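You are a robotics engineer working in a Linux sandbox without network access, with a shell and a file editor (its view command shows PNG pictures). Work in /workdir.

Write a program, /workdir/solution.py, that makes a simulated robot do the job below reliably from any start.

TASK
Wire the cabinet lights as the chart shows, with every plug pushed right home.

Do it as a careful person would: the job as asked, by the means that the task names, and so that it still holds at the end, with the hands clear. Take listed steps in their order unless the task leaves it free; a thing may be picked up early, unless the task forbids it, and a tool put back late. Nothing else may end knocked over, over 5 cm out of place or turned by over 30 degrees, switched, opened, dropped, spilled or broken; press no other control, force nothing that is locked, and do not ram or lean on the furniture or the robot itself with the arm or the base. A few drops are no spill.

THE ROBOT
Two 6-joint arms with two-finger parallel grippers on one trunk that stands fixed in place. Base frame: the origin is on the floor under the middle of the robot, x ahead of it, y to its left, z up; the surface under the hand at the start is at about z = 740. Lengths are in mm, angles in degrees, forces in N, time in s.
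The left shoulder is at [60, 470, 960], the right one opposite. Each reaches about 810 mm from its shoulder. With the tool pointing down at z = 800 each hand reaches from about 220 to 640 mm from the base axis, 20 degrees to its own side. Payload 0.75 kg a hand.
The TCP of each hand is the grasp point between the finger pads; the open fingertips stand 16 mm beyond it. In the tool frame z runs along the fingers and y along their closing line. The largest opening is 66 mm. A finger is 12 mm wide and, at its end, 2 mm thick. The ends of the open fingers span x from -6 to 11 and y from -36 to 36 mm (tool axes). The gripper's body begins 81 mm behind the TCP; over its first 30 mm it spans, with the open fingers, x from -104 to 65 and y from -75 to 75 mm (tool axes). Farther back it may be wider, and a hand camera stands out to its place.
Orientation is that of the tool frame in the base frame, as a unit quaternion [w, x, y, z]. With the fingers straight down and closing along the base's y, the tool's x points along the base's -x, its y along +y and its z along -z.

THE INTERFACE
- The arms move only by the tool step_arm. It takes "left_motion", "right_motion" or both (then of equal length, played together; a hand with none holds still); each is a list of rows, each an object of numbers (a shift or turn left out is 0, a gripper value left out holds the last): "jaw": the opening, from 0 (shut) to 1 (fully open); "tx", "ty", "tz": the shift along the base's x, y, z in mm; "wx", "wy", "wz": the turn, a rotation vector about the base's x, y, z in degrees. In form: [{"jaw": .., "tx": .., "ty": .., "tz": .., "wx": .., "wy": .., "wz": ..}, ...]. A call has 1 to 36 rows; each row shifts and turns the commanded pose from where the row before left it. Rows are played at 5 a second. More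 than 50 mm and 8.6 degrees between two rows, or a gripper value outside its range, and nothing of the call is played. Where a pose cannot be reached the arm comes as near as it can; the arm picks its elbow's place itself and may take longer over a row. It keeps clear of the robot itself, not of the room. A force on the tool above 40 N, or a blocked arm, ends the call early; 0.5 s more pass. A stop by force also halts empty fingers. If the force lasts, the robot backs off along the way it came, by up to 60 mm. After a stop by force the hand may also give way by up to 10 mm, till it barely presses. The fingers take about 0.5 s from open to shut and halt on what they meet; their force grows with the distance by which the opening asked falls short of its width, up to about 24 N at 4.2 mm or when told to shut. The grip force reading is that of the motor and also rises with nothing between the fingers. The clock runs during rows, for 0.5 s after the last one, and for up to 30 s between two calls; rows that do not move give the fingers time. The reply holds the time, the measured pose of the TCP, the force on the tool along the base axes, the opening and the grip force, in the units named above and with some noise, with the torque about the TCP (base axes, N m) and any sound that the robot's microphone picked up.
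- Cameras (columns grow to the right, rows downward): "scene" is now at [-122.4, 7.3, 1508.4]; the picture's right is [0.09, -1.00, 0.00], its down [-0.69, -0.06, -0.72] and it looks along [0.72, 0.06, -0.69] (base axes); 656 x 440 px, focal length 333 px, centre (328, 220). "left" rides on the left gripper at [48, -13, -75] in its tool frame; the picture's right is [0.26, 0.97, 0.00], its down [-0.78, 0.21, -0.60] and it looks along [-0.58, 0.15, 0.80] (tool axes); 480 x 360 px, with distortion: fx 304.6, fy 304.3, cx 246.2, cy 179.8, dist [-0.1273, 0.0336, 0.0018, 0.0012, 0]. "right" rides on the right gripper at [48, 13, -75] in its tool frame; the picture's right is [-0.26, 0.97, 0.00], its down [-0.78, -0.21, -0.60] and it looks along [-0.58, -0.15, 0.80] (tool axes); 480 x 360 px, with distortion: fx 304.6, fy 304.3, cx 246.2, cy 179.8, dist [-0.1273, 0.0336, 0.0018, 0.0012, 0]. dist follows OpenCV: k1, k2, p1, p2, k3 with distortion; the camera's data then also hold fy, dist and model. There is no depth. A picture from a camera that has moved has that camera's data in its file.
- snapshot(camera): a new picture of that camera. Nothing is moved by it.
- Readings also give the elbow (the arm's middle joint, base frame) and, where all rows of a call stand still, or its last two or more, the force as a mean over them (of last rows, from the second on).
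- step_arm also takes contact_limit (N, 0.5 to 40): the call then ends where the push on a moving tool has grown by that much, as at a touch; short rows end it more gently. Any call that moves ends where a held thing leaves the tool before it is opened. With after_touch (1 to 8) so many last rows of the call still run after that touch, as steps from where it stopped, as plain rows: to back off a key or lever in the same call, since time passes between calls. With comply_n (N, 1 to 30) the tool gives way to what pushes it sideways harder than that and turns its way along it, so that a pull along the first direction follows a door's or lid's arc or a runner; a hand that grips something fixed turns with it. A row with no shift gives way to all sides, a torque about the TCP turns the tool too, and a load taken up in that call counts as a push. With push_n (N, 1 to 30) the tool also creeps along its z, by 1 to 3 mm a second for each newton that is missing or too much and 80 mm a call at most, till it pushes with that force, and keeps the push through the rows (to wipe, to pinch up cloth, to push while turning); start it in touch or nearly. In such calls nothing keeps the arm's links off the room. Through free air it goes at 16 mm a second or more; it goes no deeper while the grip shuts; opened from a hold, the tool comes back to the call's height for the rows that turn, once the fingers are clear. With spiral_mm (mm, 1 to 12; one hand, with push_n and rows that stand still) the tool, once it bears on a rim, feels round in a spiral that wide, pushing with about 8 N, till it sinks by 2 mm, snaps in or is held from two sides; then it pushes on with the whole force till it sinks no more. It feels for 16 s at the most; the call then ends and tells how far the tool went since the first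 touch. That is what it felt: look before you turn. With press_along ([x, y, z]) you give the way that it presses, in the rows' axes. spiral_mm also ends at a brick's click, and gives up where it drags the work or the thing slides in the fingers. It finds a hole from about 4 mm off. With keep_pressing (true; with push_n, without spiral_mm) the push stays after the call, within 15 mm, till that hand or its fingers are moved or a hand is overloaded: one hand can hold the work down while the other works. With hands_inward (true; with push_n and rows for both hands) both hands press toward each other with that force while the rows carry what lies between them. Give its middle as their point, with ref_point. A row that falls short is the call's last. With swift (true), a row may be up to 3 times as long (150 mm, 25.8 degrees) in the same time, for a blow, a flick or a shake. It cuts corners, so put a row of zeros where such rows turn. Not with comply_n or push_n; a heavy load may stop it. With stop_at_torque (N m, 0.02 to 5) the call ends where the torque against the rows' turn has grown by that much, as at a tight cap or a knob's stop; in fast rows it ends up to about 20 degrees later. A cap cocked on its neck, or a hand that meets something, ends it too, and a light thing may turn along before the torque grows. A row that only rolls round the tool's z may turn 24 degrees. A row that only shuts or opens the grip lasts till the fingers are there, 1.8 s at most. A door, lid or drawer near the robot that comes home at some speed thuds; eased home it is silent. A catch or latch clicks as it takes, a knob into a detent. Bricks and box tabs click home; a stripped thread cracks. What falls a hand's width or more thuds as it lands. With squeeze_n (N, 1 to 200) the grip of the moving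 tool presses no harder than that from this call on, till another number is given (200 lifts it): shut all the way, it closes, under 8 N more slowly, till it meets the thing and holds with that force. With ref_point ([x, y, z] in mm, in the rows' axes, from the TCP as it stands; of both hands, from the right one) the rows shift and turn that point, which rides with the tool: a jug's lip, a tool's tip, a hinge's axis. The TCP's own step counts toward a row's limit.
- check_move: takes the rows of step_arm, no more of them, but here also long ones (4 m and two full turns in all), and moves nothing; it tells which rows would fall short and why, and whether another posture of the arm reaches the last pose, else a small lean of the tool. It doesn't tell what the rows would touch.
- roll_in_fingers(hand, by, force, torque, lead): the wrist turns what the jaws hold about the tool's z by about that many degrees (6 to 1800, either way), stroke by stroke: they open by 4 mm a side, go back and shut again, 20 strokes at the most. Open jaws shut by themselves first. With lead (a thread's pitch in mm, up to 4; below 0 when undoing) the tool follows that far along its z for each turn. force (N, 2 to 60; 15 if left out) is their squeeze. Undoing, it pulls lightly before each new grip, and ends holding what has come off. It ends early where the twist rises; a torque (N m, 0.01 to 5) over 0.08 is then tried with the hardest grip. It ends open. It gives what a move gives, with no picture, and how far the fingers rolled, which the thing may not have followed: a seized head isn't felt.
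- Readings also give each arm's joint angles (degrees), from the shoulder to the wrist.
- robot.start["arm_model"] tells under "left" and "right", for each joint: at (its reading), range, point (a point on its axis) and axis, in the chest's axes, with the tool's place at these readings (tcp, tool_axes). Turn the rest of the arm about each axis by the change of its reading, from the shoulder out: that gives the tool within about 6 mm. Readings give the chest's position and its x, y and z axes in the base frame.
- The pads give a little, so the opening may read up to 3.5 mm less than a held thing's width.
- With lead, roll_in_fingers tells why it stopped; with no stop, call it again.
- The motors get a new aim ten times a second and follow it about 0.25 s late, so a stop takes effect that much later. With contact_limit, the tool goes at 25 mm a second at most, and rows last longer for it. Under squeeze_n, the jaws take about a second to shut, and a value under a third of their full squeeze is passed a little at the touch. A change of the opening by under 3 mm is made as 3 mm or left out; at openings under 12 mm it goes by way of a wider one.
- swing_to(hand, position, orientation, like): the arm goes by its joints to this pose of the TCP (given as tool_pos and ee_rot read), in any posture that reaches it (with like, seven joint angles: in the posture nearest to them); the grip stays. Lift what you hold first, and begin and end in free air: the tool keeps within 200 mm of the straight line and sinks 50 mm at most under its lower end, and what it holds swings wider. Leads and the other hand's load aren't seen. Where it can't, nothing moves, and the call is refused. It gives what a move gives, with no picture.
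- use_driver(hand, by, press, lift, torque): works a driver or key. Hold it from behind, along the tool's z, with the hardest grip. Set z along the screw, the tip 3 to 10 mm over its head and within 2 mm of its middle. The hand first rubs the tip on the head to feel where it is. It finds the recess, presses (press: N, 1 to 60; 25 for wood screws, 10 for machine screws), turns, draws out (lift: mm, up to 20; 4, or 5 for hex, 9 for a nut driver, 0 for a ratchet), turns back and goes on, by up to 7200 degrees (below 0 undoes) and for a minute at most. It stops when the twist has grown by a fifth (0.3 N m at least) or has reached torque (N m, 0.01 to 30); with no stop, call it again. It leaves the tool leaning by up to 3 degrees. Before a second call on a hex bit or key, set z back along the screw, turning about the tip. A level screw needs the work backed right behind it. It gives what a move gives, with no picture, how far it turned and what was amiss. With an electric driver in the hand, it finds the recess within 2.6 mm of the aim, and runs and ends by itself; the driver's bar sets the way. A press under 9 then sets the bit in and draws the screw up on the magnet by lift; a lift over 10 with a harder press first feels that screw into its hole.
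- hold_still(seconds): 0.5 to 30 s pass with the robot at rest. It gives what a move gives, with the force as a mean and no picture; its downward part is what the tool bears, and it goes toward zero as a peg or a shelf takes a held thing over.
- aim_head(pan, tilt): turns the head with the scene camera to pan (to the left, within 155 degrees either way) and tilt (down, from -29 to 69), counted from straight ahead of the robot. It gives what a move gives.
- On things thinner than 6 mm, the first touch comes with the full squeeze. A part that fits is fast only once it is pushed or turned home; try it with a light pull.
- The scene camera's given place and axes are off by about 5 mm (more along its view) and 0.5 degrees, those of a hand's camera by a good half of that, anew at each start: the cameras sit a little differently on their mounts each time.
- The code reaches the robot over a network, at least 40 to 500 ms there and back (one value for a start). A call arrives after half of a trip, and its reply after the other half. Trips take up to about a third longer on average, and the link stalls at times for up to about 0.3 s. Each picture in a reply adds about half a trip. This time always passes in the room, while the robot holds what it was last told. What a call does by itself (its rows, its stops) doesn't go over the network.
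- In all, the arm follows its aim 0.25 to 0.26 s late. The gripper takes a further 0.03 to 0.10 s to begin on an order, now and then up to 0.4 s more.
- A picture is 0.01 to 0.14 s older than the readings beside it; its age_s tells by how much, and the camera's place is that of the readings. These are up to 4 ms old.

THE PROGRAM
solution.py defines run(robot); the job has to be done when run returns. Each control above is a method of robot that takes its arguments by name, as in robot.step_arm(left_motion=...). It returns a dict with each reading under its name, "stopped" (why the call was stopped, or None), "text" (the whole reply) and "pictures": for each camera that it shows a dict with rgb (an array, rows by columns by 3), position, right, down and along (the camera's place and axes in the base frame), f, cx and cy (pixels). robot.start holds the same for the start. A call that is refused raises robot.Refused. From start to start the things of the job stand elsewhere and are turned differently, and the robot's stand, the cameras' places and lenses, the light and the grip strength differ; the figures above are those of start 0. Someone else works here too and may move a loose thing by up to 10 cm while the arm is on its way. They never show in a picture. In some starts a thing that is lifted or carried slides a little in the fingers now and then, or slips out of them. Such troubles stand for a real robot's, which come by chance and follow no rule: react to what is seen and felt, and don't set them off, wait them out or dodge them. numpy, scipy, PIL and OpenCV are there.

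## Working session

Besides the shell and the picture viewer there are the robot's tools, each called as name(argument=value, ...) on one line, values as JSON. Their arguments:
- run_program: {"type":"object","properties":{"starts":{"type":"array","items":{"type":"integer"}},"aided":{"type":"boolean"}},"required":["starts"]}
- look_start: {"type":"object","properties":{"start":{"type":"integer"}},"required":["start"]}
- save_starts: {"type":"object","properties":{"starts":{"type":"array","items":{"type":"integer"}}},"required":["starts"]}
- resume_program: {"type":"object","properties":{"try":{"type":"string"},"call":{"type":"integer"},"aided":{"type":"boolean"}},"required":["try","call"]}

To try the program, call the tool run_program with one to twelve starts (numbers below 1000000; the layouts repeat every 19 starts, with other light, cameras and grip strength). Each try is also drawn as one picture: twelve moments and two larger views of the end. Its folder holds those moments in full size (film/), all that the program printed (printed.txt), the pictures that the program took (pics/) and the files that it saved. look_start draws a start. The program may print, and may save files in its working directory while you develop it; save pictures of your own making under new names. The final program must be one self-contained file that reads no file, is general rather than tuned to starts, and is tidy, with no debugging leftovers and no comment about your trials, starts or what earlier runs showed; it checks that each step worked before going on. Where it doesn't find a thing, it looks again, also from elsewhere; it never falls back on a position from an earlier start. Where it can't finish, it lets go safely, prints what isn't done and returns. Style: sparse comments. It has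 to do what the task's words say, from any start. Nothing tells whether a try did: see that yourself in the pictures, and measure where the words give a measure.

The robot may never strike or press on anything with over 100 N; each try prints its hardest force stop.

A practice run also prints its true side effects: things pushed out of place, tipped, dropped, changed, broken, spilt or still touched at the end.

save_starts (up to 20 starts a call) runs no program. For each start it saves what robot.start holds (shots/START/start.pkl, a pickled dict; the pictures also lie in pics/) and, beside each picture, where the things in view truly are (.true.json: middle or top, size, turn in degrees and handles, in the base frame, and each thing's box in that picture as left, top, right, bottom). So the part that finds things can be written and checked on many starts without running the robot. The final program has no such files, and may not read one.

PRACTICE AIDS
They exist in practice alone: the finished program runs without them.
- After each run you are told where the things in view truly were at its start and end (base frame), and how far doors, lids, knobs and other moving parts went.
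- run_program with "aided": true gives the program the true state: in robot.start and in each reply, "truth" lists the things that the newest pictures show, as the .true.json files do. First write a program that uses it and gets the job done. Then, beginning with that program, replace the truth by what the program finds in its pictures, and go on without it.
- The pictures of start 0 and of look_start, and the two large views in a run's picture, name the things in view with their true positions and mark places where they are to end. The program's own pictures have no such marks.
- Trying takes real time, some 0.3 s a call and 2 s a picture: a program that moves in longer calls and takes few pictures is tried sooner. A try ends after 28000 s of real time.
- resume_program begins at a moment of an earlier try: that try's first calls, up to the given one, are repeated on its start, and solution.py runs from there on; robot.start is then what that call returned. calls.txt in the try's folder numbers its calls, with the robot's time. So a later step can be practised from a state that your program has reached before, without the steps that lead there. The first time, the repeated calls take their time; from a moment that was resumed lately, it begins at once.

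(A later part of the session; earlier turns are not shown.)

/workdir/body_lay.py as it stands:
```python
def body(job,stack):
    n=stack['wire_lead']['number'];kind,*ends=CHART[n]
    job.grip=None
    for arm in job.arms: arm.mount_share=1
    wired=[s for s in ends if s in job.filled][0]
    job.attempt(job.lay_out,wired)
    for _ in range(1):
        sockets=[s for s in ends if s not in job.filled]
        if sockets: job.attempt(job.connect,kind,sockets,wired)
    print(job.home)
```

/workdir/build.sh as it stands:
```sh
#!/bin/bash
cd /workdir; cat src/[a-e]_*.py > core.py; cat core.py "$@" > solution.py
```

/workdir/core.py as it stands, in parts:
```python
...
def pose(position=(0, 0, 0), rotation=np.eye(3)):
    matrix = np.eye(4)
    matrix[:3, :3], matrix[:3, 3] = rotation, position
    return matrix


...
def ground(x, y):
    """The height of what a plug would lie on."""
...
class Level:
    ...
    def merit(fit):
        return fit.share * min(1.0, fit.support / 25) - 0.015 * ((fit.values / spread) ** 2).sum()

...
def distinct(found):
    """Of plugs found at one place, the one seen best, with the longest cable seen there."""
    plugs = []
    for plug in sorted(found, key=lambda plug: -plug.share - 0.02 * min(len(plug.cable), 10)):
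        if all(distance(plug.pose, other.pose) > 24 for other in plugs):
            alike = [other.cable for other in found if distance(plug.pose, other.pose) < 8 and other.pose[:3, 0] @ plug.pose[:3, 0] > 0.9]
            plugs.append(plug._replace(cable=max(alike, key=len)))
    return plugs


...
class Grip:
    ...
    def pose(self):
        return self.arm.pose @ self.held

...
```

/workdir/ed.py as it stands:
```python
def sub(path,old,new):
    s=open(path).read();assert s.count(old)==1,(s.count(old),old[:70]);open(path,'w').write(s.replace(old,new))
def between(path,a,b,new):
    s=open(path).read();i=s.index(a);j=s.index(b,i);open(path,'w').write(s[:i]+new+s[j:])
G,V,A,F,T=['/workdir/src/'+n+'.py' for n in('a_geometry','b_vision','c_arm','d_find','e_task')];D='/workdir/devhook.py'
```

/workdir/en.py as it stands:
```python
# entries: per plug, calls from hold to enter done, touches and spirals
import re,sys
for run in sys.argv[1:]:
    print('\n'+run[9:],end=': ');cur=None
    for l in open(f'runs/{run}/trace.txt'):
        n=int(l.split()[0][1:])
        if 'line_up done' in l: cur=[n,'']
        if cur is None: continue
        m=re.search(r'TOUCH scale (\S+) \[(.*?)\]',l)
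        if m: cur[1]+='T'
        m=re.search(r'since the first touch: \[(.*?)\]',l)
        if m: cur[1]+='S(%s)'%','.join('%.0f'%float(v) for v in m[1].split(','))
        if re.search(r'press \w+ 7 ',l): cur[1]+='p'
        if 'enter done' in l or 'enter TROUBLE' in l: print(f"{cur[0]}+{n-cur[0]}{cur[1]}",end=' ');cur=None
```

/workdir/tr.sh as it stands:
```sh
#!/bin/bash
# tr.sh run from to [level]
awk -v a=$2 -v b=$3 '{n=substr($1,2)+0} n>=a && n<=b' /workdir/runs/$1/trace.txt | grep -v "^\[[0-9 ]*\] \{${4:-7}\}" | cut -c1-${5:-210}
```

```bash
cd /workdir && cat > e8.py <<'E'
from ed import *
sub(F,'''    plugs = []
    for plug in sorted(found, key=lambda plug: -plug.share - 0.02 * min(len(plug.cable), 10)):
''','''    def merit(plug):
        x, y, z = plug.pose[:3, 3]
        return plug.share + 0.02 * min(len(plug.cable), 10) - 0.2 * (z > ground(x, y) + 20)

    plugs = []
    for plug in sorted(found, key=merit, reverse=True):
''')
E
python e8.py && sed -i 's/for _ in range(1)/for _ in range(2)/' body_lay.py && ./build.sh devhook.py && python mkres.py body_lay.py 022_start117:470 026_start154:394
```

```text
022_start117:470 777.5 ['park', 'overlook', 'connect', 'attempt', 'wire_lead', '<genexpr>', 'wire'] lamp A
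026_start154:394 611.1 ['grasp', 'connect', 'attempt', 'wire_lead', '<genexpr>', 'wire'] splitter A
```

resume_program(try="022_start117", call=470, aided=true)

```text
start 117: the program ran to its end; ended at 923 s after 83 calls; force stops 0; side effects: cl panel is still touched; picture: runs/030_start117/film.png
truly, at the start (base frame, mm): black lead middle [413.0, 250.0, 761.0]; black plug middle [512.0, 290.0, 764.0], turned -90.0 degrees; black plug middle [512.0, 210.0, 764.0], turned -90.0 degrees; black lead middle [413.0, 105.0, 761.0]; black plug middle [512.0, 145.0, 764.0], turned -90.0 degrees; black plug middle [512.0, 65.0, 764.0], turned -90.0 degrees; white lead middle [413.0, -40.0, 761.0]; white plug middle [504.0, 0.0, 764.0], turned -90.0 degrees; white plug middle [504.0, -80.0, 764.0], turned -90.0 degrees; white lead middle [413.0, -185.0, 761.0]; white plug middle [504.0, -145.0, 764.0], turned -90.0 degrees; white plug middle [504.0, -225.0, 764.0], turned -90.0 degrees; white lead middle [413.0, -330.0, 761.0]; white plug middle [504.0, -290.0, 764.0], turned -90.0 degrees; white plug middle [504.0, -370.0, 764.0], turned -90.0 degrees; light panel middle [353.0, -40.0, 762.0], turned -90.0 degrees
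truly, at the end (base frame, mm): black lead middle [255.0, 171.0, 788.0]; black plug middle [288.0, 221.0, 771.0], turned 90.0 degrees; black plug middle [289.0, 143.0, 771.0], turned -90.0 degrees; black lead middle [270.0, 21.0, 778.0]; black plug middle [287.0, 109.0, 771.0], turned 90.0 degrees; black plug middle [288.0, -53.0, 771.0], turned -90.0 degrees; white lead middle [274.0, -38.0, 776.0]; white plug middle [280.0, 31.0, 771.0], turned -91.0 degrees; white plug middle [280.0, -87.0, 771.0], turned 90.0 degrees; white lead middle [413.0, -185.0, 761.0]; white plug middle [504.0, -145.0, 764.0], turned -90.0 degrees; white plug middle [504.0, -225.0, 764.0], turned -90.0 degrees; white plug middle [504.0, -290.0, 764.0], turned -90.0 degrees; white plug middle [504.0, -370.0, 764.0], turned -90.0 degrees; light panel middle [354.0, -39.0, 762.0], turned -90.0 degrees; wiring chart middle [664.0, -83.0, 873.0], turned -89.0 degrees
{'lamp A', 'switch IN', 'switch OUT', 'splitter IN', 'driver OUT', 'splitter A'}
```

```bash
cd /workdir && ./build.sh devhook.py && python -c "import core" && cp -r src src_v9 && cat smoke.py | head -20
```

```text
# loose replay of an old log: only there to shake out Python errors and to tabulate the planner
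import sys,time,numpy as np
from dev import readlog
import core
from core import *
class Loose:
    class Refused(Exception): pass
    def __init__(s,run): s.L=readlog(run);s.start=s.L[0][2];s.i=0;s.last=s.start
    def step_arm(s,**k):
        rows=k.get('left_motion') or k['right_motion'];assert 1<=len(rows)<=36
        for r in rows: assert np.linalg.norm([r.get(a,0) for a in('tx','ty','tz')])<=50 and np.linalg.norm([r.get(a,0) for a in('wx','wy','wz')])<=8.6,r
        if s.L[s.i+1][0]=='step_arm': s.i+=1;s.last=s.L[s.i][2]
        return s.last
    def snapshot(s,camera):
        while True:
            s.i+=1
            if s.i>=len(s.L)-2: raise SystemExit('log used up')
            if s.L[s.i][0]=='snapshot' and camera in s.L[s.i][2]['pictures']: return s.L[s.i][2]
    def aim_head(s,**k): return s.last
if sys.argv[1]=='plan':
```

run_program(starts=[177,180,184,185,188], aided=true)

```text
start 177: the program ran to its end; ended at 1023 s after 613 calls; force stops 0; side effects: none; picture: runs/031_start177/film.png
truly, at the start (base frame, mm): black lead middle [502.0, 263.0, 761.0]; black plug middle [600.0, 304.0, 764.0], turned -90.0 degrees; black plug middle [601.0, 224.0, 764.0], turned -90.0 degrees; black lead middle [502.0, 118.0, 761.0]; black plug middle [601.0, 159.0, 764.0], turned -90.0 degrees; black plug middle [602.0, 79.0, 764.0], turned -90.0 degrees; white lead middle [503.0, -27.0, 761.0]; white plug middle [594.0, 14.0, 764.0], turned -90.0 degrees; white plug middle [595.0, -66.0, 764.0], turned -90.0 degrees; white lead middle [504.0, -172.0, 761.0]; white plug middle [595.0, -131.0, 764.0], turned -90.0 degrees; white plug middle [596.0, -211.0, 764.0], turned -90.0 degrees; white lead middle [505.0, -317.0, 761.0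]; white plug middle [596.0, -276.0, 764.0], turned -90.0 degrees; white plug middle [596.0, -356.0, 764.0], turned -90.0 degrees; orange t-shirt middle [487.0, 498.0, 784.0], its own corners (two of the hem, then the upper outer ends) [[479.0, 592.0, 743.0], [506.0, 488.0, 742.0], [359.0, 579.0, 752.0], [547.0, 567.0, 741.0]], the middle of its top edge [456.0, 388.0, 745.0], 12% lying open
truly, at the end (base frame, mm): black lead middle [343.0, 182.0, 789.0]; black plug middle [379.0, 233.0, 771.0], turned 90.0 degrees; black plug middle [379.0, 155.0, 771.0], turned -90.0 degrees; black lead middle [289.0, 58.0, 763.0]; black plug middle [378.0, 121.0, 771.0], turned -90.0 degrees; black plug middle [380.0, -41.0, 771.0], turned -90.0 degrees; white lead middle [347.0, -27.0, 786.0]; white plug middle [371.0, 43.0, 771.0], turned 90.0 degrees; white plug middle [371.0, -75.0, 771.0], turned -90.0 degrees; white lead middle [359.0, -150.0, 791.0]; white plug middle [371.0, -109.0, 771.0], turned -90.0 degrees; white plug middle [372.0, -227.0, 771.0], turned 91.0 degrees; white lead middle [311.0, -244.0, 766.0]; white plug middle [371.0, -143.0, 771.0], turned -90.0 degrees; white plug middle [372.0, -327.0, 771.0], turned -90.0 degrees; orange t-shirt middle [487.0, 498.0, 784.0], its own corners (two of the hem, then the upper outer ends) [[479.0, 592.0, 743.0], [506.0, 488.0, 742.0], [359.0, 579.0, 752.0], [547.0, 567.0, 741.0]], the middle of its top edge [456.0, 388.0, 745.0], 12% lying open
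All plugs are home.

start 180: the program ran to its end; ended at 1413 s after 853 calls; force stops 4, the hardest at 40 N; side effects: none; picture: runs/031_start180/film.png
truly, at the start (base frame, mm): black lead middle [513.0, 300.0, 761.0]; black plug middle [612.0, 340.0, 764.0], turned -90.0 degrees; black plug middle [612.0, 260.0, 764.0], turned -90.0 degrees; black lead middle [513.0, 155.0, 761.0]; black plug middle [612.0, 195.0, 764.0], turned -90.0 degrees; black plug middle [612.0, 115.0, 764.0], turned -90.0 degrees; white lead middle [513.0, 10.0, 761.0]; white lead middle [513.0, -135.0, 761.0]; white plug middle [604.0, -95.0, 764.0], turned -90.0 degrees; white plug middle [604.0, -175.0, 764.0], turned -90.0 degrees; white lead middle [513.0, -280.0, 761.0]; white plug middle [604.0, -240.0, 764.0], turned -90.0 degrees; white plug middle [604.0, -320.0, 764.0], turned -90.0 degrees; light panel middle [453.0, 10.0, 762.0], turned -90.0 degrees; rubber mallet middle [640.0, -573.0, 889.0], turned 90.0 degrees; orange t-shirt middle [488.0, 548.0, 784.0], its own corners (two of the hem, then the upper outer ends) [[480.0, 642.0, 743.0], [506.0, 538.0, 742.0], [359.0, 629.0, 752.0], [547.0, 617.0, 741.0]], the middle of its top edge [456.0, 438.0, 745.0], 12% lying open
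truly, at the end (base frame, mm): black lead middle [355.0, 221.0, 789.0]; black plug middle [391.0, 271.0, 771.0], turned 90.0 degrees; black plug middle [391.0, 193.0, 771.0], turned -90.0 degrees; black lead middle [304.0, 99.0, 763.0]; black plug middle [391.0, 159.0, 771.0], turned -90.0 degrees; black plug middle [390.0, -3.0, 771.0], turned -90.0 degrees; white lead middle [296.0, 12.0, 772.0]; white plug middle [382.0, -37.0, 771.0], turned 90.0 degrees; white plug middle [382.0, 82.0, 771.0], turned 137.0 degrees; white lead middle [377.0, -110.0, 778.0]; white plug middle [382.0, -71.0, 771.0], turned -90.0 degrees; white plug middle [381.0, -189.0, 771.0], turned 90.0 degrees; white lead middle [298.0, -201.0, 763.0]; white plug middle [382.0, -105.0, 771.0], turned -90.0 degrees; white plug middle [381.0, -289.0, 771.0], turned -90.0 degrees; orange t-shirt middle [488.0, 548.0, 784.0], its own corners (two of the hem, then the upper outer ends) [[480.0, 642.0, 743.0], [506.0, 538.0, 742.0], [359.0, 629.0, 752.0], [547.0, 617.0, 741.0]], the middle of its top edge [456.0, 438.0, 745.0], 12% lying open
the plug lies askew in the fingers
the plug lies askew in the fingers
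All plugs are home.

start 184: the program ran to its end; ended at 1283 s after 958 calls; force stops 3, the hardest at 40 N; side effects: none; picture: runs/031_start184/film.png
truly, at the start (base frame, mm): black lead middle [513.0, 350.0, 761.0]; black plug middle [612.0, 390.0, 764.0], turned -90.0 degrees; black plug middle [612.0, 310.0, 764.0], turned -90.0 degrees; black lead middle [513.0, 205.0, 761.0]; black plug middle [612.0, 245.0, 764.0], turned -90.0 degrees; black plug middle [612.0, 165.0, 764.0], turned -90.0 degrees; white lead middle [513.0, 60.0, 761.0]; white lead middle [513.0, -85.0, 761.0]; white lead middle [513.0, -230.0, 761.0]; light panel middle [453.0, 60.0, 762.0], turned -90.0 degrees; rubber mallet middle [640.0, -523.0, 889.0], turned 90.0 degrees; orange t-shirt middle [487.0, 598.0, 784.0], its own corners (two of the hem, then the upper outer ends) [[479.0, 692.0, 743.0], [506.0, 588.0, 742.0], [359.0, 679.0, 752.0], [547.0, 667.0, 741.0]], the middle of its top edge [455.0, 488.0, 745.0], 12% lying open; dowelled rail middle [810.0, -540.0, 880.0], turned -93.0 degrees
truly, at the end (base frame, mm): black lead middle [366.0, 272.0, 789.0]; black plug middle [401.0, 321.0, 771.0], turned 89.0 degrees; black plug middle [401.0, 243.0, 771.0], turned -91.0 degrees; black lead middle [306.0, 140.0, 763.0]; black plug middle [400.0, 209.0, 771.0], turned -91.0 degrees; black plug middle [398.0, 47.0, 771.0], turned -91.0 degrees; white lead middle [309.0, 51.0, 764.0]; white plug middle [391.0, 131.0, 771.0], turned -91.0 degrees; white plug middle [389.0, 13.0, 771.0], turned -91.0 degrees; white lead middle [365.0, -59.0, 793.0]; white plug middle [389.0, -21.0, 771.0], turned -91.0 degrees; white plug middle [387.0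, -139.0, 771.0], turned 90.0 degrees; white lead middle [324.0, -158.0, 766.0]; white plug middle [384.0, -239.0, 771.0], turned -91.0 degrees; orange t-shirt middle [487.0, 598.0, 784.0], its own corners (two of the hem, then the upper outer ends) [[479.0, 692.0, 743.0], [506.0, 588.0, 742.0], [359.0, 679.0, 752.0], [547.0, 667.0, 741.0]], the middle of its top edge [455.0, 488.0, 745.0], 12% lying open; rubber mallet middle [640.0, -523.0, 889.0], turned 90.0 degrees
All plugs are home.

start 185: the program ran to its end; ended at 988 s after 657 calls; force stops 0; side effects: none; picture: runs/031_start185/film.png
truly, at the start (base frame, mm): black lead middle [510.0, 420.0, 761.0]; black plug middle [609.0, 460.0, 764.0], turned -90.0 degrees; black plug middle [609.0, 380.0, 764.0], turned -90.0 degrees; black lead middle [509.0, 275.0, 761.0]; black plug middle [608.0, 315.0, 764.0], turned -90.0 degrees; black plug middle [608.0, 235.0, 764.0], turned -90.0 degrees; white lead middle [508.0, 130.0, 761.0]; white plug middle [600.0, 170.0, 764.0], turned -90.0 degrees; white plug middle [599.0, 90.0, 764.0], turned -90.0 degrees; white lead middle [508.0, -15.0, 761.0]; white plug middle [599.0, 25.0, 764.0], turned -90.0 degrees; white plug middle [598.0, -55.0, 764.0], turned -90.0 degrees; white lead middle [507.0, -160.0, 761.0]; white plug middle [598.0, -120.0, 764.0], turned -90.0 degrees; white plug middle [598.0, -200.0, 764.0], turned -90.0 degrees; light panel middle [448.0, 131.0, 762.0], turned -90.0 degrees
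truly, at the end (base frame, mm): black lead middle [352.0, 343.0, 789.0]; black plug middle [386.0, 393.0, 771.0], turned 90.0 degrees; black plug middle [385.0, 315.0, 771.0], turned -90.0 degrees; black lead middle [290.0, 204.0, 763.0]; black plug middle [385.0, 281.0, 771.0], turned -90.0 degrees; black plug middle [384.0, 119.0, 771.0], turned -90.0 degrees; white lead middle [323.0, 146.0, 793.0]; white plug middle [377.0, 203.0, 771.0], turned -91.0 degrees; white plug middle [376.0, 85.0, 771.0], turned -91.0 degrees; white lead middle [331.0, -29.0, 792.0]; white plug middle [376.0, 51.0, 771.0], turned 90.0 degrees; white plug middle [375.0, -67.0, 771.0], turned -90.0 degrees; white lead middle [322.0, -84.0, 772.0]; white plug middle [375.0, 17.0, 771.0], turned -91.0 degrees; white plug middle [374.0, -167.0, 771.0], turned -90.0 degrees; orange t-shirt middle [488.0, 648.0, 784.0], its own corners (two of the hem, then the upper outer ends) [[480.0, 742.0, 743.0], [506.0, 638.0, 742.0], [359.0, 729.0, 752.0], [547.0, 717.0, 741.0]], the middle of its top edge [456.0, 538.0, 745.0], 12% lying open
the plug is not where it was
All plugs are home.

start 188: the program ran to its end; ended at 4099 s after 1398 calls; force stops 9, the hardest at 47 N; side effects: none; picture: runs/031_start188/film.png
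truly, at the start (base frame, mm): black lead middle [513.0, 450.0, 761.0]; black plug middle [612.0, 490.0, 764.0], turned -90.0 degrees; black plug middle [612.0, 410.0, 764.0], turned -90.0 degrees; black lead middle [513.0, 305.0, 761.0]; black plug middle [612.0, 345.0, 764.0], turned -90.0 degrees; black plug middle [612.0, 265.0, 764.0], turned -90.0 degrees; white lead middle [513.0, 160.0, 761.0]; white plug middle [604.0, 200.0, 764.0], turned -90.0 degrees; white plug middle [604.0, 120.0, 764.0], turned -90.0 degrees; white lead middle [513.0, 15.0, 761.0]; white plug middle [604.0, 55.0, 764.0], turned -90.0 degrees; white plug middle [604.0, -25.0, 764.0], turned -90.0 degrees; white lead middle [513.0, -130.0, 761.0]; white plug middle [604.0, -90.0, 764.0], turned -90.0 degrees; white plug middle [604.0, -170.0, 764.0], turned -90.0 degrees; light panel middle [453.0, 160.0, 762.0], turned -90.0 degrees
truly, at the end (base frame, mm): black lead middle [358.0, 372.0, 789.0]; black plug middle [390.0, 422.0, 771.0], turned 90.0 degrees; black plug middle [391.0, 344.0, 771.0], turned -90.0 degrees; black lead middle [295.0, 232.0, 763.0]; black plug middle [390.0, 310.0, 771.0], turned -90.0 degrees; black plug middle [390.0, 148.0, 771.0], turned -90.0 degrees; white lead middle [379.0, 159.0, 781.0]; white plug middle [381.0, 232.0, 771.0], turned 90.0 degrees; white plug middle [382.0, 114.0, 771.0], turned -90.0 degrees; white lead middle [371.0, 21.0, 772.0]; white plug middle [381.0, -38.0, 771.0], turned -90.0 degrees; white plug middle [454.0, 5.0, 764.0], turned -102.0 degrees; white lead middle [334.0, -10.0, 762.0]; white plug middle [381.0, 80.0, 771.0], turned -90.0 degrees; white plug middle [453.0, -87.0, 764.0], turned -107.0 degrees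; rubber mallet middle [640.0, -423.0, 889.0], turned 90.0 degrees
the left hand was stopped on its way
the left hand was stopped on its way
the plug is not where it was
the right hand was stopped on its way
no loose white plug is to be seen
no loose white plug is to be seen
no loose white plug is to be seen
the right hand was stopped on its way
the fingers do not hold the plug
the plug is out of reach
the right hand was stopped on its way
no loose white plug is to be seen
the right hand was stopped on its way
no loose white plug is to be seen
the right hand was stopped on its way
the fingers do not hold the plug
no loose white plug is to be seen
the plug is not where it was
no loose white plug is to be seen
Not plugged home: splitter C, lamp C
```

```bash
cd /workdir; python ev.py 031_start177 031_start180 031_start184 031_start185 031_start188 | cut -c1-420
```

```text
== 031_start177
 11:1(210,239 h-0)>wIN lp5 HOME
 71:2(144,298 h40)>dOUT lp4 HOME
 136:1(212,95 h-0)>sIN lp24 Lp1 HOME-6.0
 199:2(108,105 h11)>wOUT lp5 HOME
 258:1(210,-50 h0)>sA rp19 Lp7 HOME
 319:2(163,26 h27 d13)>lA rp38 Lp5 HOME6.0
 388:1(210,-115 h-0)>sB rp11 HOME
 444:2(176,-195 h-40)>lB rp4 HOME
 499:1(210,-260 h1)>sC rp5 HOME
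 551:2(135,-260 h-20)>lC rp4 HOME 612:INSP
== 031_start180
 11:1(210,239 h0)>wIN lp3 HOME
 74:2(142,296 h37)>dOUT lp5 HOME
 135:1(210,95 h-0)>sIN lp19 Lp1 F 193:jam HOME
 233:2(114,102 h10)>wOUT lp4 HOME
 296:1(209,-50 h1)>sA rp40r6 Lp15 Lp-4 !341:line_up:plug lies askew in t down
 349:1(137,-154 h-31 d21)>lA rp7 F 426:jam F F 460:jam 461:nothome HOME
 502:2(145,33 h30)>sA rp41 Lp-8 !531:line_up:plug lies askew in t down ; 537:2(97,-101 h3 d18)>sA rp14 HOME
 593:1(210,-116 h1)>sB rp24 Lp4 HOME
 680:2(165,-193 h-39)>lB rp4 HOME
 729:1(210,-260 h0)>sC rp5 HOME
 796:2(113,-254 h-13)>lC rp4 HOME 852:INSP
== 031_start184
 11:1(209,239 h0)>wIN lp4 HOME
 76:2(139,301 h41)>dOUT lp5 HOME
 144:1(210,95 h-0)>sIN lp8 HOME
 212:2(110,105 h12)>wOUT lp4 F 354:jam F 377:jam 378:nothome HOME
 421:1(210,29 h1)>lA lp22 Lp16 520:jam 543:jam 544:nothome HOME
 579:2(155,-17 h-28)>sA lp15 HOME
 641:1(209,-116 h2)>sB rp41 Lp3 F 731:jam HOME
 780:2(157,-188 h-50)>lB rp4r7 HOME
 834:1(210,-260 h1)>sC rp7 HOME
 891:2(141,-275 h-25)>lC rp5 HOME 957:INSP
== 031_start185
 11:1(212,240 h-0)>wIN lp4 HOME
 78:2(160,177 h-22 d16)>dOUT !80:grasp:plug is not where it ; 90:2(135,302 h43)>dOUT lp4 HOME
 157:1(214,94 h0 d-5)>sIN lp5 HOME
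 216:2(112,102 h10)>wOUT lp4 HOME
 268:1(210,29 h-0)>lA lp7 HOME
 336:2(170,-70 h-25)>sA lp10 HOME
 401:1(209,-195 h-1)>lB rp33 Lp9 HOME
 467:2(160,-120 h31 d15)>sB lp8r-17 HOME
 524:1(210,-260 h1)>sC rp17 HOME
 590:2(148,-282 h-28)>lC rp4 HOME 657:INSP
== 031_start188
 11:1(208,240 h-2 d10)>wIN lp5 HOME
 71:2(134,302 h42)>dOUT lp4 HOME
 139:1(209,95 h-1 d8)>sIN lp4 HOME
 202:2(102,102 h16 d14)>wOUT lp4 HOME
 271:1(210,-50 h-0)>sA lp16 HOME
 331:2(178,33 h34)>lA lp4 389:jam HOME
 412:1(208,-116 h1)>sB lp33 Lp5 F !443:settle:left hand was stoppe !443:line_up:left hand was stoppe down ; 453:1(126,-77 h-58 d22)>sB lp26 Lp-2 Lp-9 F F !548:settle:left hand was stoppe !548:enter:left hand was stoppe down
 559:1(90,33 h16 d36)>lB lp13 HOME
 635:2(8,-324 h-93 d16)>sB !640:grasp:plug is not where it ; 658:2(208,-260 h-1)>sB rp31 Lp-3 F 720:jam HOME18.0
 762:1(61,-257 h163)>sC F !772:settle:right hand was stopp !772:grasp:right hand was stopp !818:find:oose white plug is t !862:find:oose white plug is t !906:find:oose white plug is t ; 946:1(58,-256 h164 d-11)>sC F !954:settle:right hand was stopp !954:grasp:right hand was stopp
 973:1(9,-325 h-93 d19)>lC !987:grasp:fingers do not hold 
 1007:1(8,-290 h93 d25)>sC !1012:grasp:plug is out of reach ; 1031:1(58,-257 h164 d-6)>sC F !1040:settle:right hand was stopp !1040:grasp:right hand was stopp !1086:find:oose white plug is t ; 1126:1(58,-256 h164 d-11)>sC F !1135:settle:right hand was stopp !1135:grasp:right hand was stopp !1181:find:oose white plug is t
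 1203:1(58,-258 h163)>lC F !1211:settle:right hand was stopp !1211:grasp:right hand was stopp
 1255:1(60,-187 h92 d33)>sC !1271:grasp:fingers do not hold  !1318:find:oose white plug is t
 1344:1(8,-326 h-93 d13)>lC !1346:grasp:plug is not where it !1390:find:oose white plug is t 1397:INSP
```

```bash
cd /workdir && ./tr.sh 031_start188 418 445 7 190 | grep -v "fix\|fit"; echo; ./tr.sh 031_start188 462 550 5 190 | grep -v "fix\|fit" | head -50; echo; ./tr.sh 031_start180 304 342 7 190 | grep -v "fix\|fit"
```

```text
[418 687]   measure [ 208.3 -116.1    6.5] h1 d-0 | err [-2.7 -0.   0.5] true d0
[421 692]    press left 3 [587.6, 53.5, 777.2] [-11.46, 10.56, 5.49]
[423 694] grasp left r-0 11.9 p33 share 0.36 [-4.8 -0.  17.1] [ 213.9 -116.5    4.1] h2 d1 | err [ 1.9  0.6 -2.9] true d0
[425 700]     look True 0.61 held [-5.2 -0.1 16.9] tip [-13.3 -93.7  58.9] h1 d29 | err [0.8 0.1 1. ] true d28
[425 700] carry_over done
[427 703]     look True 0.82 held [-4.2 -0.1 15.9] tip [ -1.3 -90.6  17.4] h1 d32 | err [-0.6 -1.   1.5] true d30
[440 722] LEVEL - p5 share 0.12 [-5.1 -0.1 11.9] [-41.7 -88.5  26.8] h0 d1 | err [ 8.3 -0.5  4.8] true d53
[443 726]    !! left stopped in row 2 (left hand): the force on the tool passed its limit at 40 N (the readings are from after the stop); the commanded pose is now the measured one
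[443 726] settle TROUBLE the left hand was stopped on its way
[443 726] line_up TROUBLE the left hand was stopped on its way
[443 726] connect TROUBLE the left hand was stopped on its way
[445 736]    press left 3 [515.6, 79.5, 789.2] [2.99, -2.79, 3.28]

[466 782] grasp left r0 16.1 p26 share 0.26 [-1.2  0.  13.8] [121.3 -77.   13.3] h-51 d27 | err [ 0.4  1.6 -0.6] true d30
[468 789] carry_over done
[481 807] LEVEL - p-2 share 0.08 [-0.6  0.1  9.8] [-39.7 -89.   27.5] h-0 d1 | err [ 6.3 -1.   4.4] true d64
[501 833] LEVEL - p-9 share 0.84 [13.1 -0.   7.4] [-43.  -87.8  23. ] h0 d-12 | err [ 0.9 -0.8  0.5] true d-18
[504 837] line_up done
[508 845]    press right 5 [329.2, -122.8, 772.6] [-4.88, -5.8, 6.31]
[509 848]    press right 20 [331.6, -118.7, 772.5] [0.43, -3.81, 19.89]
[509 848] bear_down done
[509 848] hold_panel done
[510 849]    drag [-9.  10.   2.2]
[518 858]    press left 7 [374.2, 76.4, 776.7] [-15.11, 10.54, 5.07]
[520 876]    press left 10 [381.2, 77.1, 783.7] [-18.56, 3.95, 2.07] the left tool went since the first touch: [7.1, 0.8, 6.7] stopped in row 10 (left hand): the force on the tool passed its
[531 889]    press left 7 [375.7, 78.5, 780.5] [-11.2, 5.69, 9.64]
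[548 910]    !! left stopped in row 2 (left hand): the force on the tool passed its limit at 40 N (the readings are from after the stop); the commanded pose is now the measured one
[548 910] settle TROUBLE the left hand was stopped on its way
[548 910] enter TROUBLE the left hand was stopped on its way
[548 910] connect TROUBLE the left hand was stopped on its way

[304 494]   measure [210.5 -47.7   7. ] h1 d2 | err [-0.5  3.4  0.9] true d0
[306 499]    press right 3 [586.3, -27.1, 779.1] [-12.17, -12.03, 6.04]
[308 501] grasp right r6 12.2 p40 share 0.87 [-4.1  0.  18.1] [211.6 -47.4   7.2] h0 d2 | err [-0.4  2.6  0.1] true d0
[310 507]     look True 0.57 held [-4.   0.  16.1] tip [-14.  -52.8  62.2] h1 d32 | err [-0.3 -0.2  3.3] true d33
[310 507] carry_over done
[312 510]     look True 0.87 held [-3.9  0.1 18.4] tip [ -0.3 -58.3  13. ] h-1 d38 | err [-0.2 -0.   1.2] true d36
[325 529] LEVEL - p15 share 0.35 [ 6.1 -0.2  8.7] [-53.5 -59.1  30.1] h-0 d7 | err [-3.6 -0.1  6.9] true d54
[330 535]     look True 1.00 held [ 5.1 -0.   7.5] tip [ -6.9 -62.9   0.8] h-1 d20 | err [ 0.7 -0.5 -0.5] true d21
[332 538]     look True 0.59 held [5.4 0.1 6.6] tip [  8.6 -58.6  34.8] h0 d33 | err [0.6 0.3 0.4] true d32
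[341 551] LEVEL - p-4 share 0.88 [7.4 0.  4. ] [-45.6 -60.3  21.7] h0 d-8 | err [ 0.3 -0.3 -1. ] true d-8
[341 551] line_up TROUBLE the plug lies askew in the fingers
[341 551] connect TROUBLE the plug lies askew in the fingers
```

```bash
cd /workdir && grep -h "LEVEL" runs/031_*/trace.txt | cut -c1-170; python en.py $(ls runs | grep 031_)
```

```text
[158 270] LEVEL - p1 share 0.91 [-3.1 -0.2  9.4] [-57.9 -21.7  28.1] h-1 d-3 | err [ 0.1  1.2 -0.3] true d-4
[282 472] LEVEL - p7 share 0.88 [-2.9  0.1 10.6] [-45.3 -61.1  25.9] h0 d-4 | err [0.7 0.9 0.1] true d-5
[343 569] LEVEL - p5 share 0.70 [-5.5  0.  12.3] [-40.6  59.2  31.5] h0 d1 | err [ 2.4  0.2 -1.5] true d1
[156 262] LEVEL - p1 share 0.84 [-1.8 -0.   9.7] [-58.4 -20.7  27.1] h-1 d-2 | err [-0.4 -0.8 -0.6] true d-3
[325 529] LEVEL - p15 share 0.35 [ 6.1 -0.2  8.7] [-53.5 -59.1  30.1] h-0 d7 | err [-3.6 -0.1  6.9] true d54
[341 551] LEVEL - p-4 share 0.88 [7.4 0.  4. ] [-45.6 -60.3  21.7] h0 d-8 | err [ 0.3 -0.3 -1. ] true d-8
[531 866] LEVEL - p-8 share 0.19 [-24.8  -0.1  22.4] [-34.5 -60.6  34.1] h-0 d0 | err [20.5 -0.6 -4.9] true d46
[623 1025] LEVEL - p4 share 0.80 [-4.1  0.  10.9] [-39.2 -93.7  28.3] h0 d0 | err [ 1.8  0.3 -0.7] true d0
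[449 626] LEVEL - p16 share 0.24 [-5.2  0.   8.6] [-39.6  60.7  27.6] h-0 d1 | err [17.4 -2.3  7.6] true d48
[662 908] LEVEL - p3 share 0.78 [-8.3 -0.  12. ] [-36.4 -97.1  22.6] h-0 d-0 | err [ 2.6 -1.1 -0.4] true d-3
[427 649] LEVEL - p9 share 0.95 [-7.2 -0.1 12.4] [ -40.4 -211.7   30.6] h0 d6 | err [ 3.5 -1.7 -0.6] true d4
[440 722] LEVEL - p5 share 0.12 [-5.1 -0.1 11.9] [-41.7 -88.5  26.8] h0 d1 | err [ 8.3 -0.5  4.8] true d53
[481 807] LEVEL - p-2 share 0.08 [-0.6  0.1  9.8] [-39.7 -89.   27.5] h-0 d1 | err [ 6.3 -1.   4.4] true d64
[501 833] LEVEL - p-9 share 0.84 [13.1 -0.   7.4] [-43.  -87.8  23. ] h0 d-12 | err [ 0.9 -0.8  0.5] true d-18
[688 1237] LEVEL - p-3 share 0.72 [-3.7  0.1  8.9] [-38.7 -90.5  36.1] h-4 d-11 | err [ 0.3 -0.7 -0.5] true d-11

177: 27+19 87+19 161+21p 217+19p 285+21p 346+27p 405+21p 463+21p 515+21p 564+23p 
180: 32+23pS(17,0,1) 92+19 159+21p 250+19 370+48pS(6,-0,-0) 553+21pS(9,-1,0) 626+37pS(8,-1,0) 696+19p 748+27pS(9,-0,-1) 814+19p 
184: 30+19p 92+23p 166+31p 232+95pS(3,8,-2)ppS(14,-10,14)p 454+44pS(9,2,-2) 596+25pS(7,0,-1) 666+52pS(6,-2,1)p 794+25p 853+21p 906+29p 
185: 26+19 104+29pS(16,0,2) 171+21p 228+19p 281+33pS(6,0,0) 353+29pS(8,0,0) 432+19p 487+23p 539+25pS(8,-5,2) 608+25p 
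188: 26+21p 88+23pS(10,0,0) 160+21p 217+27p 290+29pS(7,2,0) 349+21p 504+44pS(7,1,7)p 576+16p 691+21p 
```

```bash
cd /workdir && ./tr.sh 031_start184 238 380 9 150 | grep -v "fix\|fit\|settle\|shove" | awk 'NR<=75' | cut -c1-175 | sed 's/look True//; s/held \[[^]]*\]//'; echo; ./tr.sh 031_start180 176 215 9 170 | grep -v "fix\|fit\|settle" | sed 's/look True//; s/held \[[^]]*\]//'
```

```text
[238 347]    drag [-6.2  5.5  1.5]
[239 347]      0.59  tip [ -8.5 139.6   9.8] h1 d-0 | err [-0.5 -0.7 -0.2] true d0
[241 348]      0.51  tip [ -4.6 137.2  11.5] h-0 d-0 | err [-0.6 -0.7 -0.5] true d0
[243 350]      0.44  tip [ -3.4 137.6  11.6] h-0 d0 | err [-0.4 -0.2 -0.4] true d0
[245 351]      0.59  tip [ -0.6 137.6  14.7] h-0 d-4 | err [-0.5 -0.2  0.3] true d0
[247 352]      0.62  tip [ -2.8 137.1  16.7] h-1 d-6 | err [-0.5 -0.6  1. ] true d4
[249 354]      0.61  tip [ -2.4 135.5  12.1] h-0 d0 | err [-0.4 -0.2  1.2] true d11
[251 356]      0.58  tip [ -3.2 137.1  11.9] h-0 d0 | err [-0.2 -0.6  1. ] true d11
[253 357]      0.39  tip [ -1.6 138.6  11.3] h0 d0 | err [ 0.4 -0.4  0.4] true d10
[255 358]      0.43  tip [  1.2 138.   11.3] h0 d-0 | err [0.2 0.  0.3] true d10
[257 360]      0.43  tip [  1.4 138.   11.1] h-0 d0 | err [0.4 0.1 0.2] true d10
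[258 362]    press left 7 [347.5, 206.4, 780.0] [-13.93, 6.88, 3.24]
[259 362]      0.46  tip [  1.5 137.4  10.2] h-0 d1 | err [ 0.5 -0.5  0.6] true d11
[260 376]    press left 10 [351.3, 215.5, 777.4] [-16.27, 1.47, 1.67] the left tool went since the first touch: [3.3, 8.3, -2.3]
[261 376]      0.65  tip [  0.8 143.7   2.3] h-3 d10 | err [ 1.4  0.2 -0.8] true d11
[268 383]      0.65  tip [ -7.8 139.6  16. ] h1 d-7 | err [ 0.4 -0.1 -0.1] true d-3
[270 385]      0.62  tip [ -5.3 136.5  15. ] h-0 d-0 | err [ 0.7 -0.4 -0.1] true d4
[272 386]      0.56  tip [ -3.6 136.8  11.8] h0 d0 | err [ 1.4 -0.3 -0.2] true d5
[274 388]      0.46  tip [ -1.7 137.2  11.8] h-0 d-0 | err [ 1.3 -0.7 -0.3] true d4
[276 389]      0.60  tip [ -0.2 140.1   8.6] h1 d4 | err [ 0.9 -0.3 -0.9] true d4
[278 391]      0.51  tip [ -0.6 137.8  15. ] h-1 d-8 | err [-0.2 -0.8  1.5] true d1
[279 393]    press left 7 [357.6, 206.1, 781.0] [-6.94, 2.33, -3.87]
[280 393]      0.15  tip [  7.4 137.2  20. ] h-1 d-8 | err [-0.3 -0.2  2.4] true d1
[283 397] NOSNAP -1
[288 402]      0.62  tip [ -6.8 137.9  11.9] h-0 d0 | err [ 0.2 -1.   2. ] true d9
[290 403]      0.51  tip [ -3.5 138.5  14.1] h-0 d0 | err [ 0.5 -0.4  2.2] true d9
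[292 405]      0.52  tip [ -1.1 138.2  14.4] h-0 d-0 | err [ 0.9 -0.8  1.4] true d8
[294 406]      0.54  tip [  0.6 137.2  12.7] h-0 d0 | err [ 0.7 -0.7  1.8] true d9
[296 408]      0.56  tip [  0.7 137.2  13. ] h-0 d0 | err [ 0.7 -0.7  1.2] true d9
[298 409]      0.62  tip [  0.7 137.2  13.2] h-0 d0 | err [ 0.7 -0.7  1.4] true d9
[299 412]    press left 7 [352.4, 207.3, 782.2] [-17.29, 5.36, -2.27]
[300 412]      0.60  tip [  1.  136.8  15.5] h0 d1 | err [ 1.  -0.2  1.9] true d11
[301 428]    press left 10 [366.9, 197.5, 796.4] [-17.91, 4.0, 0.62] the left tool went since the first touch: [14.4, -9.6, 14.1] stopped in row 10 (l
[302 428]      0.12  tip [ 15.2 127.4  30.2] h0 d0 | err [ 7.2 -0.8  6.3] true d43
[304 431] NOSNAP -1
[311 438]      0.75  tip [-11.5 142.5   2.7] h1 d7 | err [ 0.7 -0.8 -0.5] true d7
[313 440]      0.62  tip [ -8.6 138.4   6.2] h-0 d0 | err [ 0.4 -0.4 -0.6] true d0
[315 441]      0.59  tip [ -4.2 138.8   9.6] h0 d0 | err [-0.2 -0.3 -0.4] true d0
[317 442]      0.61  tip [ -2.7 138.6  11.4] h-0 d0 | err [ 0.3 -0.4 -0.6] true d0
[319 444]      0.43  tip [ -3.4 136.7  11.2] h0 d-0 | err [ 0.6 -0.5  0.2] true d0
[321 445]      0.50  tip [ -0.4 138.1  10.1] h-0 d-0 | err [ 0.6 -0.7 -0. ] true d0
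[323 447]      0.46  tip [  0.3 137.6   8.6] h0 d0 | err [ 0.3 -0.5 -0.3] true d0
[325 448]      0.50  tip [  0.5 137.6   9.1] h-0 d0 | err [ 0.5 -0.3 -0.6] true d1
[326 451]    press left 7 [366.2, 207.2, 782.5] [-12.56, 6.02, -2.67]
[327 451]      0.42  tip [ 10.3 137.6  14.3] h-0 d0 | err [ 0.3 -0.2  0.3] true d3
[327 451] enter done
[350 480]    !! left stopped in row 3 (left hand): the force on the tool passed its limit at 40 N (the readings are from after the stop); the commande
[354 486] NOSNAP 1
[355 486]      0.46  tip [ 20.  137.7  13.3] h0 d-1 | err [-0.   0.5 -0.3] true d0
[356 488]    press right 20 [337.8, 29.8, 776.6] [1.78, -1.33, 12.86]
[356 488] bear_down done
[374 511]    !! left stopped in row 3 (left hand): the force on the tool passed its limit at 40 N (the readings are from after the stop); the commande
[377 515] NOSNAP 1
[378 515]      0.63  tip [ 17.1 138.1  11.5] h1 d1 | err [ 1.1  0.7 -1.2] true d0
[378 515] NOT HOME switch OUT roll -0.0

[176 287]      0.88  tip [  2.5 -24.3  12.2] h0 d0 | err [-0.5  0.6  0.2] true d0
[178 289]      0.88  tip [  2.5 -24.5  12.1] h0 d0 | err [-0.5  0.3  0.2] true d0
[179 292]    press left 7 [358.7, 1.3, 784.1] [-12.24, 14.03, 4.13]
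[180 292]      0.87  tip [ 11.1 -24.5  12.3] h0 d1 | err [-0.9  0.3 -0.3] true d0
[180 292] enter done
[181 294]      shove [ 4.   3.4 -0.7] [-28.4 -23.7  22. ] p0.5
[182 296]      shove [ 4.   4.7 -1.1] [-27.8 -23.7  21.8] p0.6
[183 297]      shove [ 7.4  0.7 -4.2] [-27.3 -24.2  21.7] p0.5
[184 299]      shove [ 4.6  8.4 -5.9] [-27.2 -24.2  21.7] p0.5
[185 300]      shove [ 7.3  1.9 -4.5] [-27.2 -24.2  21.8] p0.5
[186 302]      shove [ 8.   2.2 -5.2] [-27.1 -24.5  21.7] p0.4
[187 303]      shove [16.2 -6.9 -3.2] [-27.  -24.9  22. ] p0.2
[188 305]      shove [21.7 -4.  -3.8] [-26.6 -25.1  22. ] p0.1
[189 307]    !! left stopped in row 3 (left hand): the force on the tool passed its limit at 40 N (the readings are from after the stop); the commanded pose is now the me
[189 307]      shove [ 27.8 -10.7  -0.3] [-21.4 -23.9  23.3] p0.6
[190 308]      shove [-17.8   8.4   4.1] [-62.8 -38.1  23.2] p-2.9
[191 310]      shove [-8.3 12.4 -0.6] [-46.9 -27.6  22.1] p-2.0
[192 312]      shove [-2.5  2.9  0.5] [-46.9 -27.5  21.9] p-2.0
[193 313]      shove [-3.3  4.9  0.6] [-48.2 -25.7  22. ] p-2.3
[193 313] NOSNAP 1
[194 313]      0.67  tip [ -3.7 -25.6  10. ] h-0 d3 | err [ 0.4 -0.4 -0.3] true d1
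[195 317]    press right 20 [330.0, -196.0, 772.2] [2.12, -1.83, 17.5]
[195 317] bear_down done
[200 324]    drag [-5.5  7.3 -0.4]
[201 324]      0.65  tip [ -7.9 -23.1  12. ] h-0 d-0 | err [ 0.1 -0.1 -0. ] true d-3
[203 325]      0.75  tip [ -4.1 -26.2  17.4] h0 d-0 | err [0.9 0.7 0.3] true d-3
[205 327]      0.71  tip [ -2.6 -23.1  10.7] h0 d-0 | err [ 0.4 -0.2 -0.4] true d-3
[207 329]      0.72  tip [ -3.2 -24.8  13.8] h0 d-0 | err [ 0.8  0.2 -0.3] true d-3
[209 331]      0.78  tip [ -3.6 -24.3  12.3] h0 d-0 | err [0.4 0.6 0.2] true d-2
[211 333]      0.78  tip [ -0.2 -23.8  11.7] h0 d0 | err [-0.2  0.2  0.7] true d-2
[213 335]      0.87  tip [  1.5 -24.6  11.3] h0 d-0 | err [0.5 0.3 0.3] true d-2
[215 337]      0.88  tip [  1.4 -24.5  10.9] h0 d0 | err [0.4 0.5 0. ] true d-2
```

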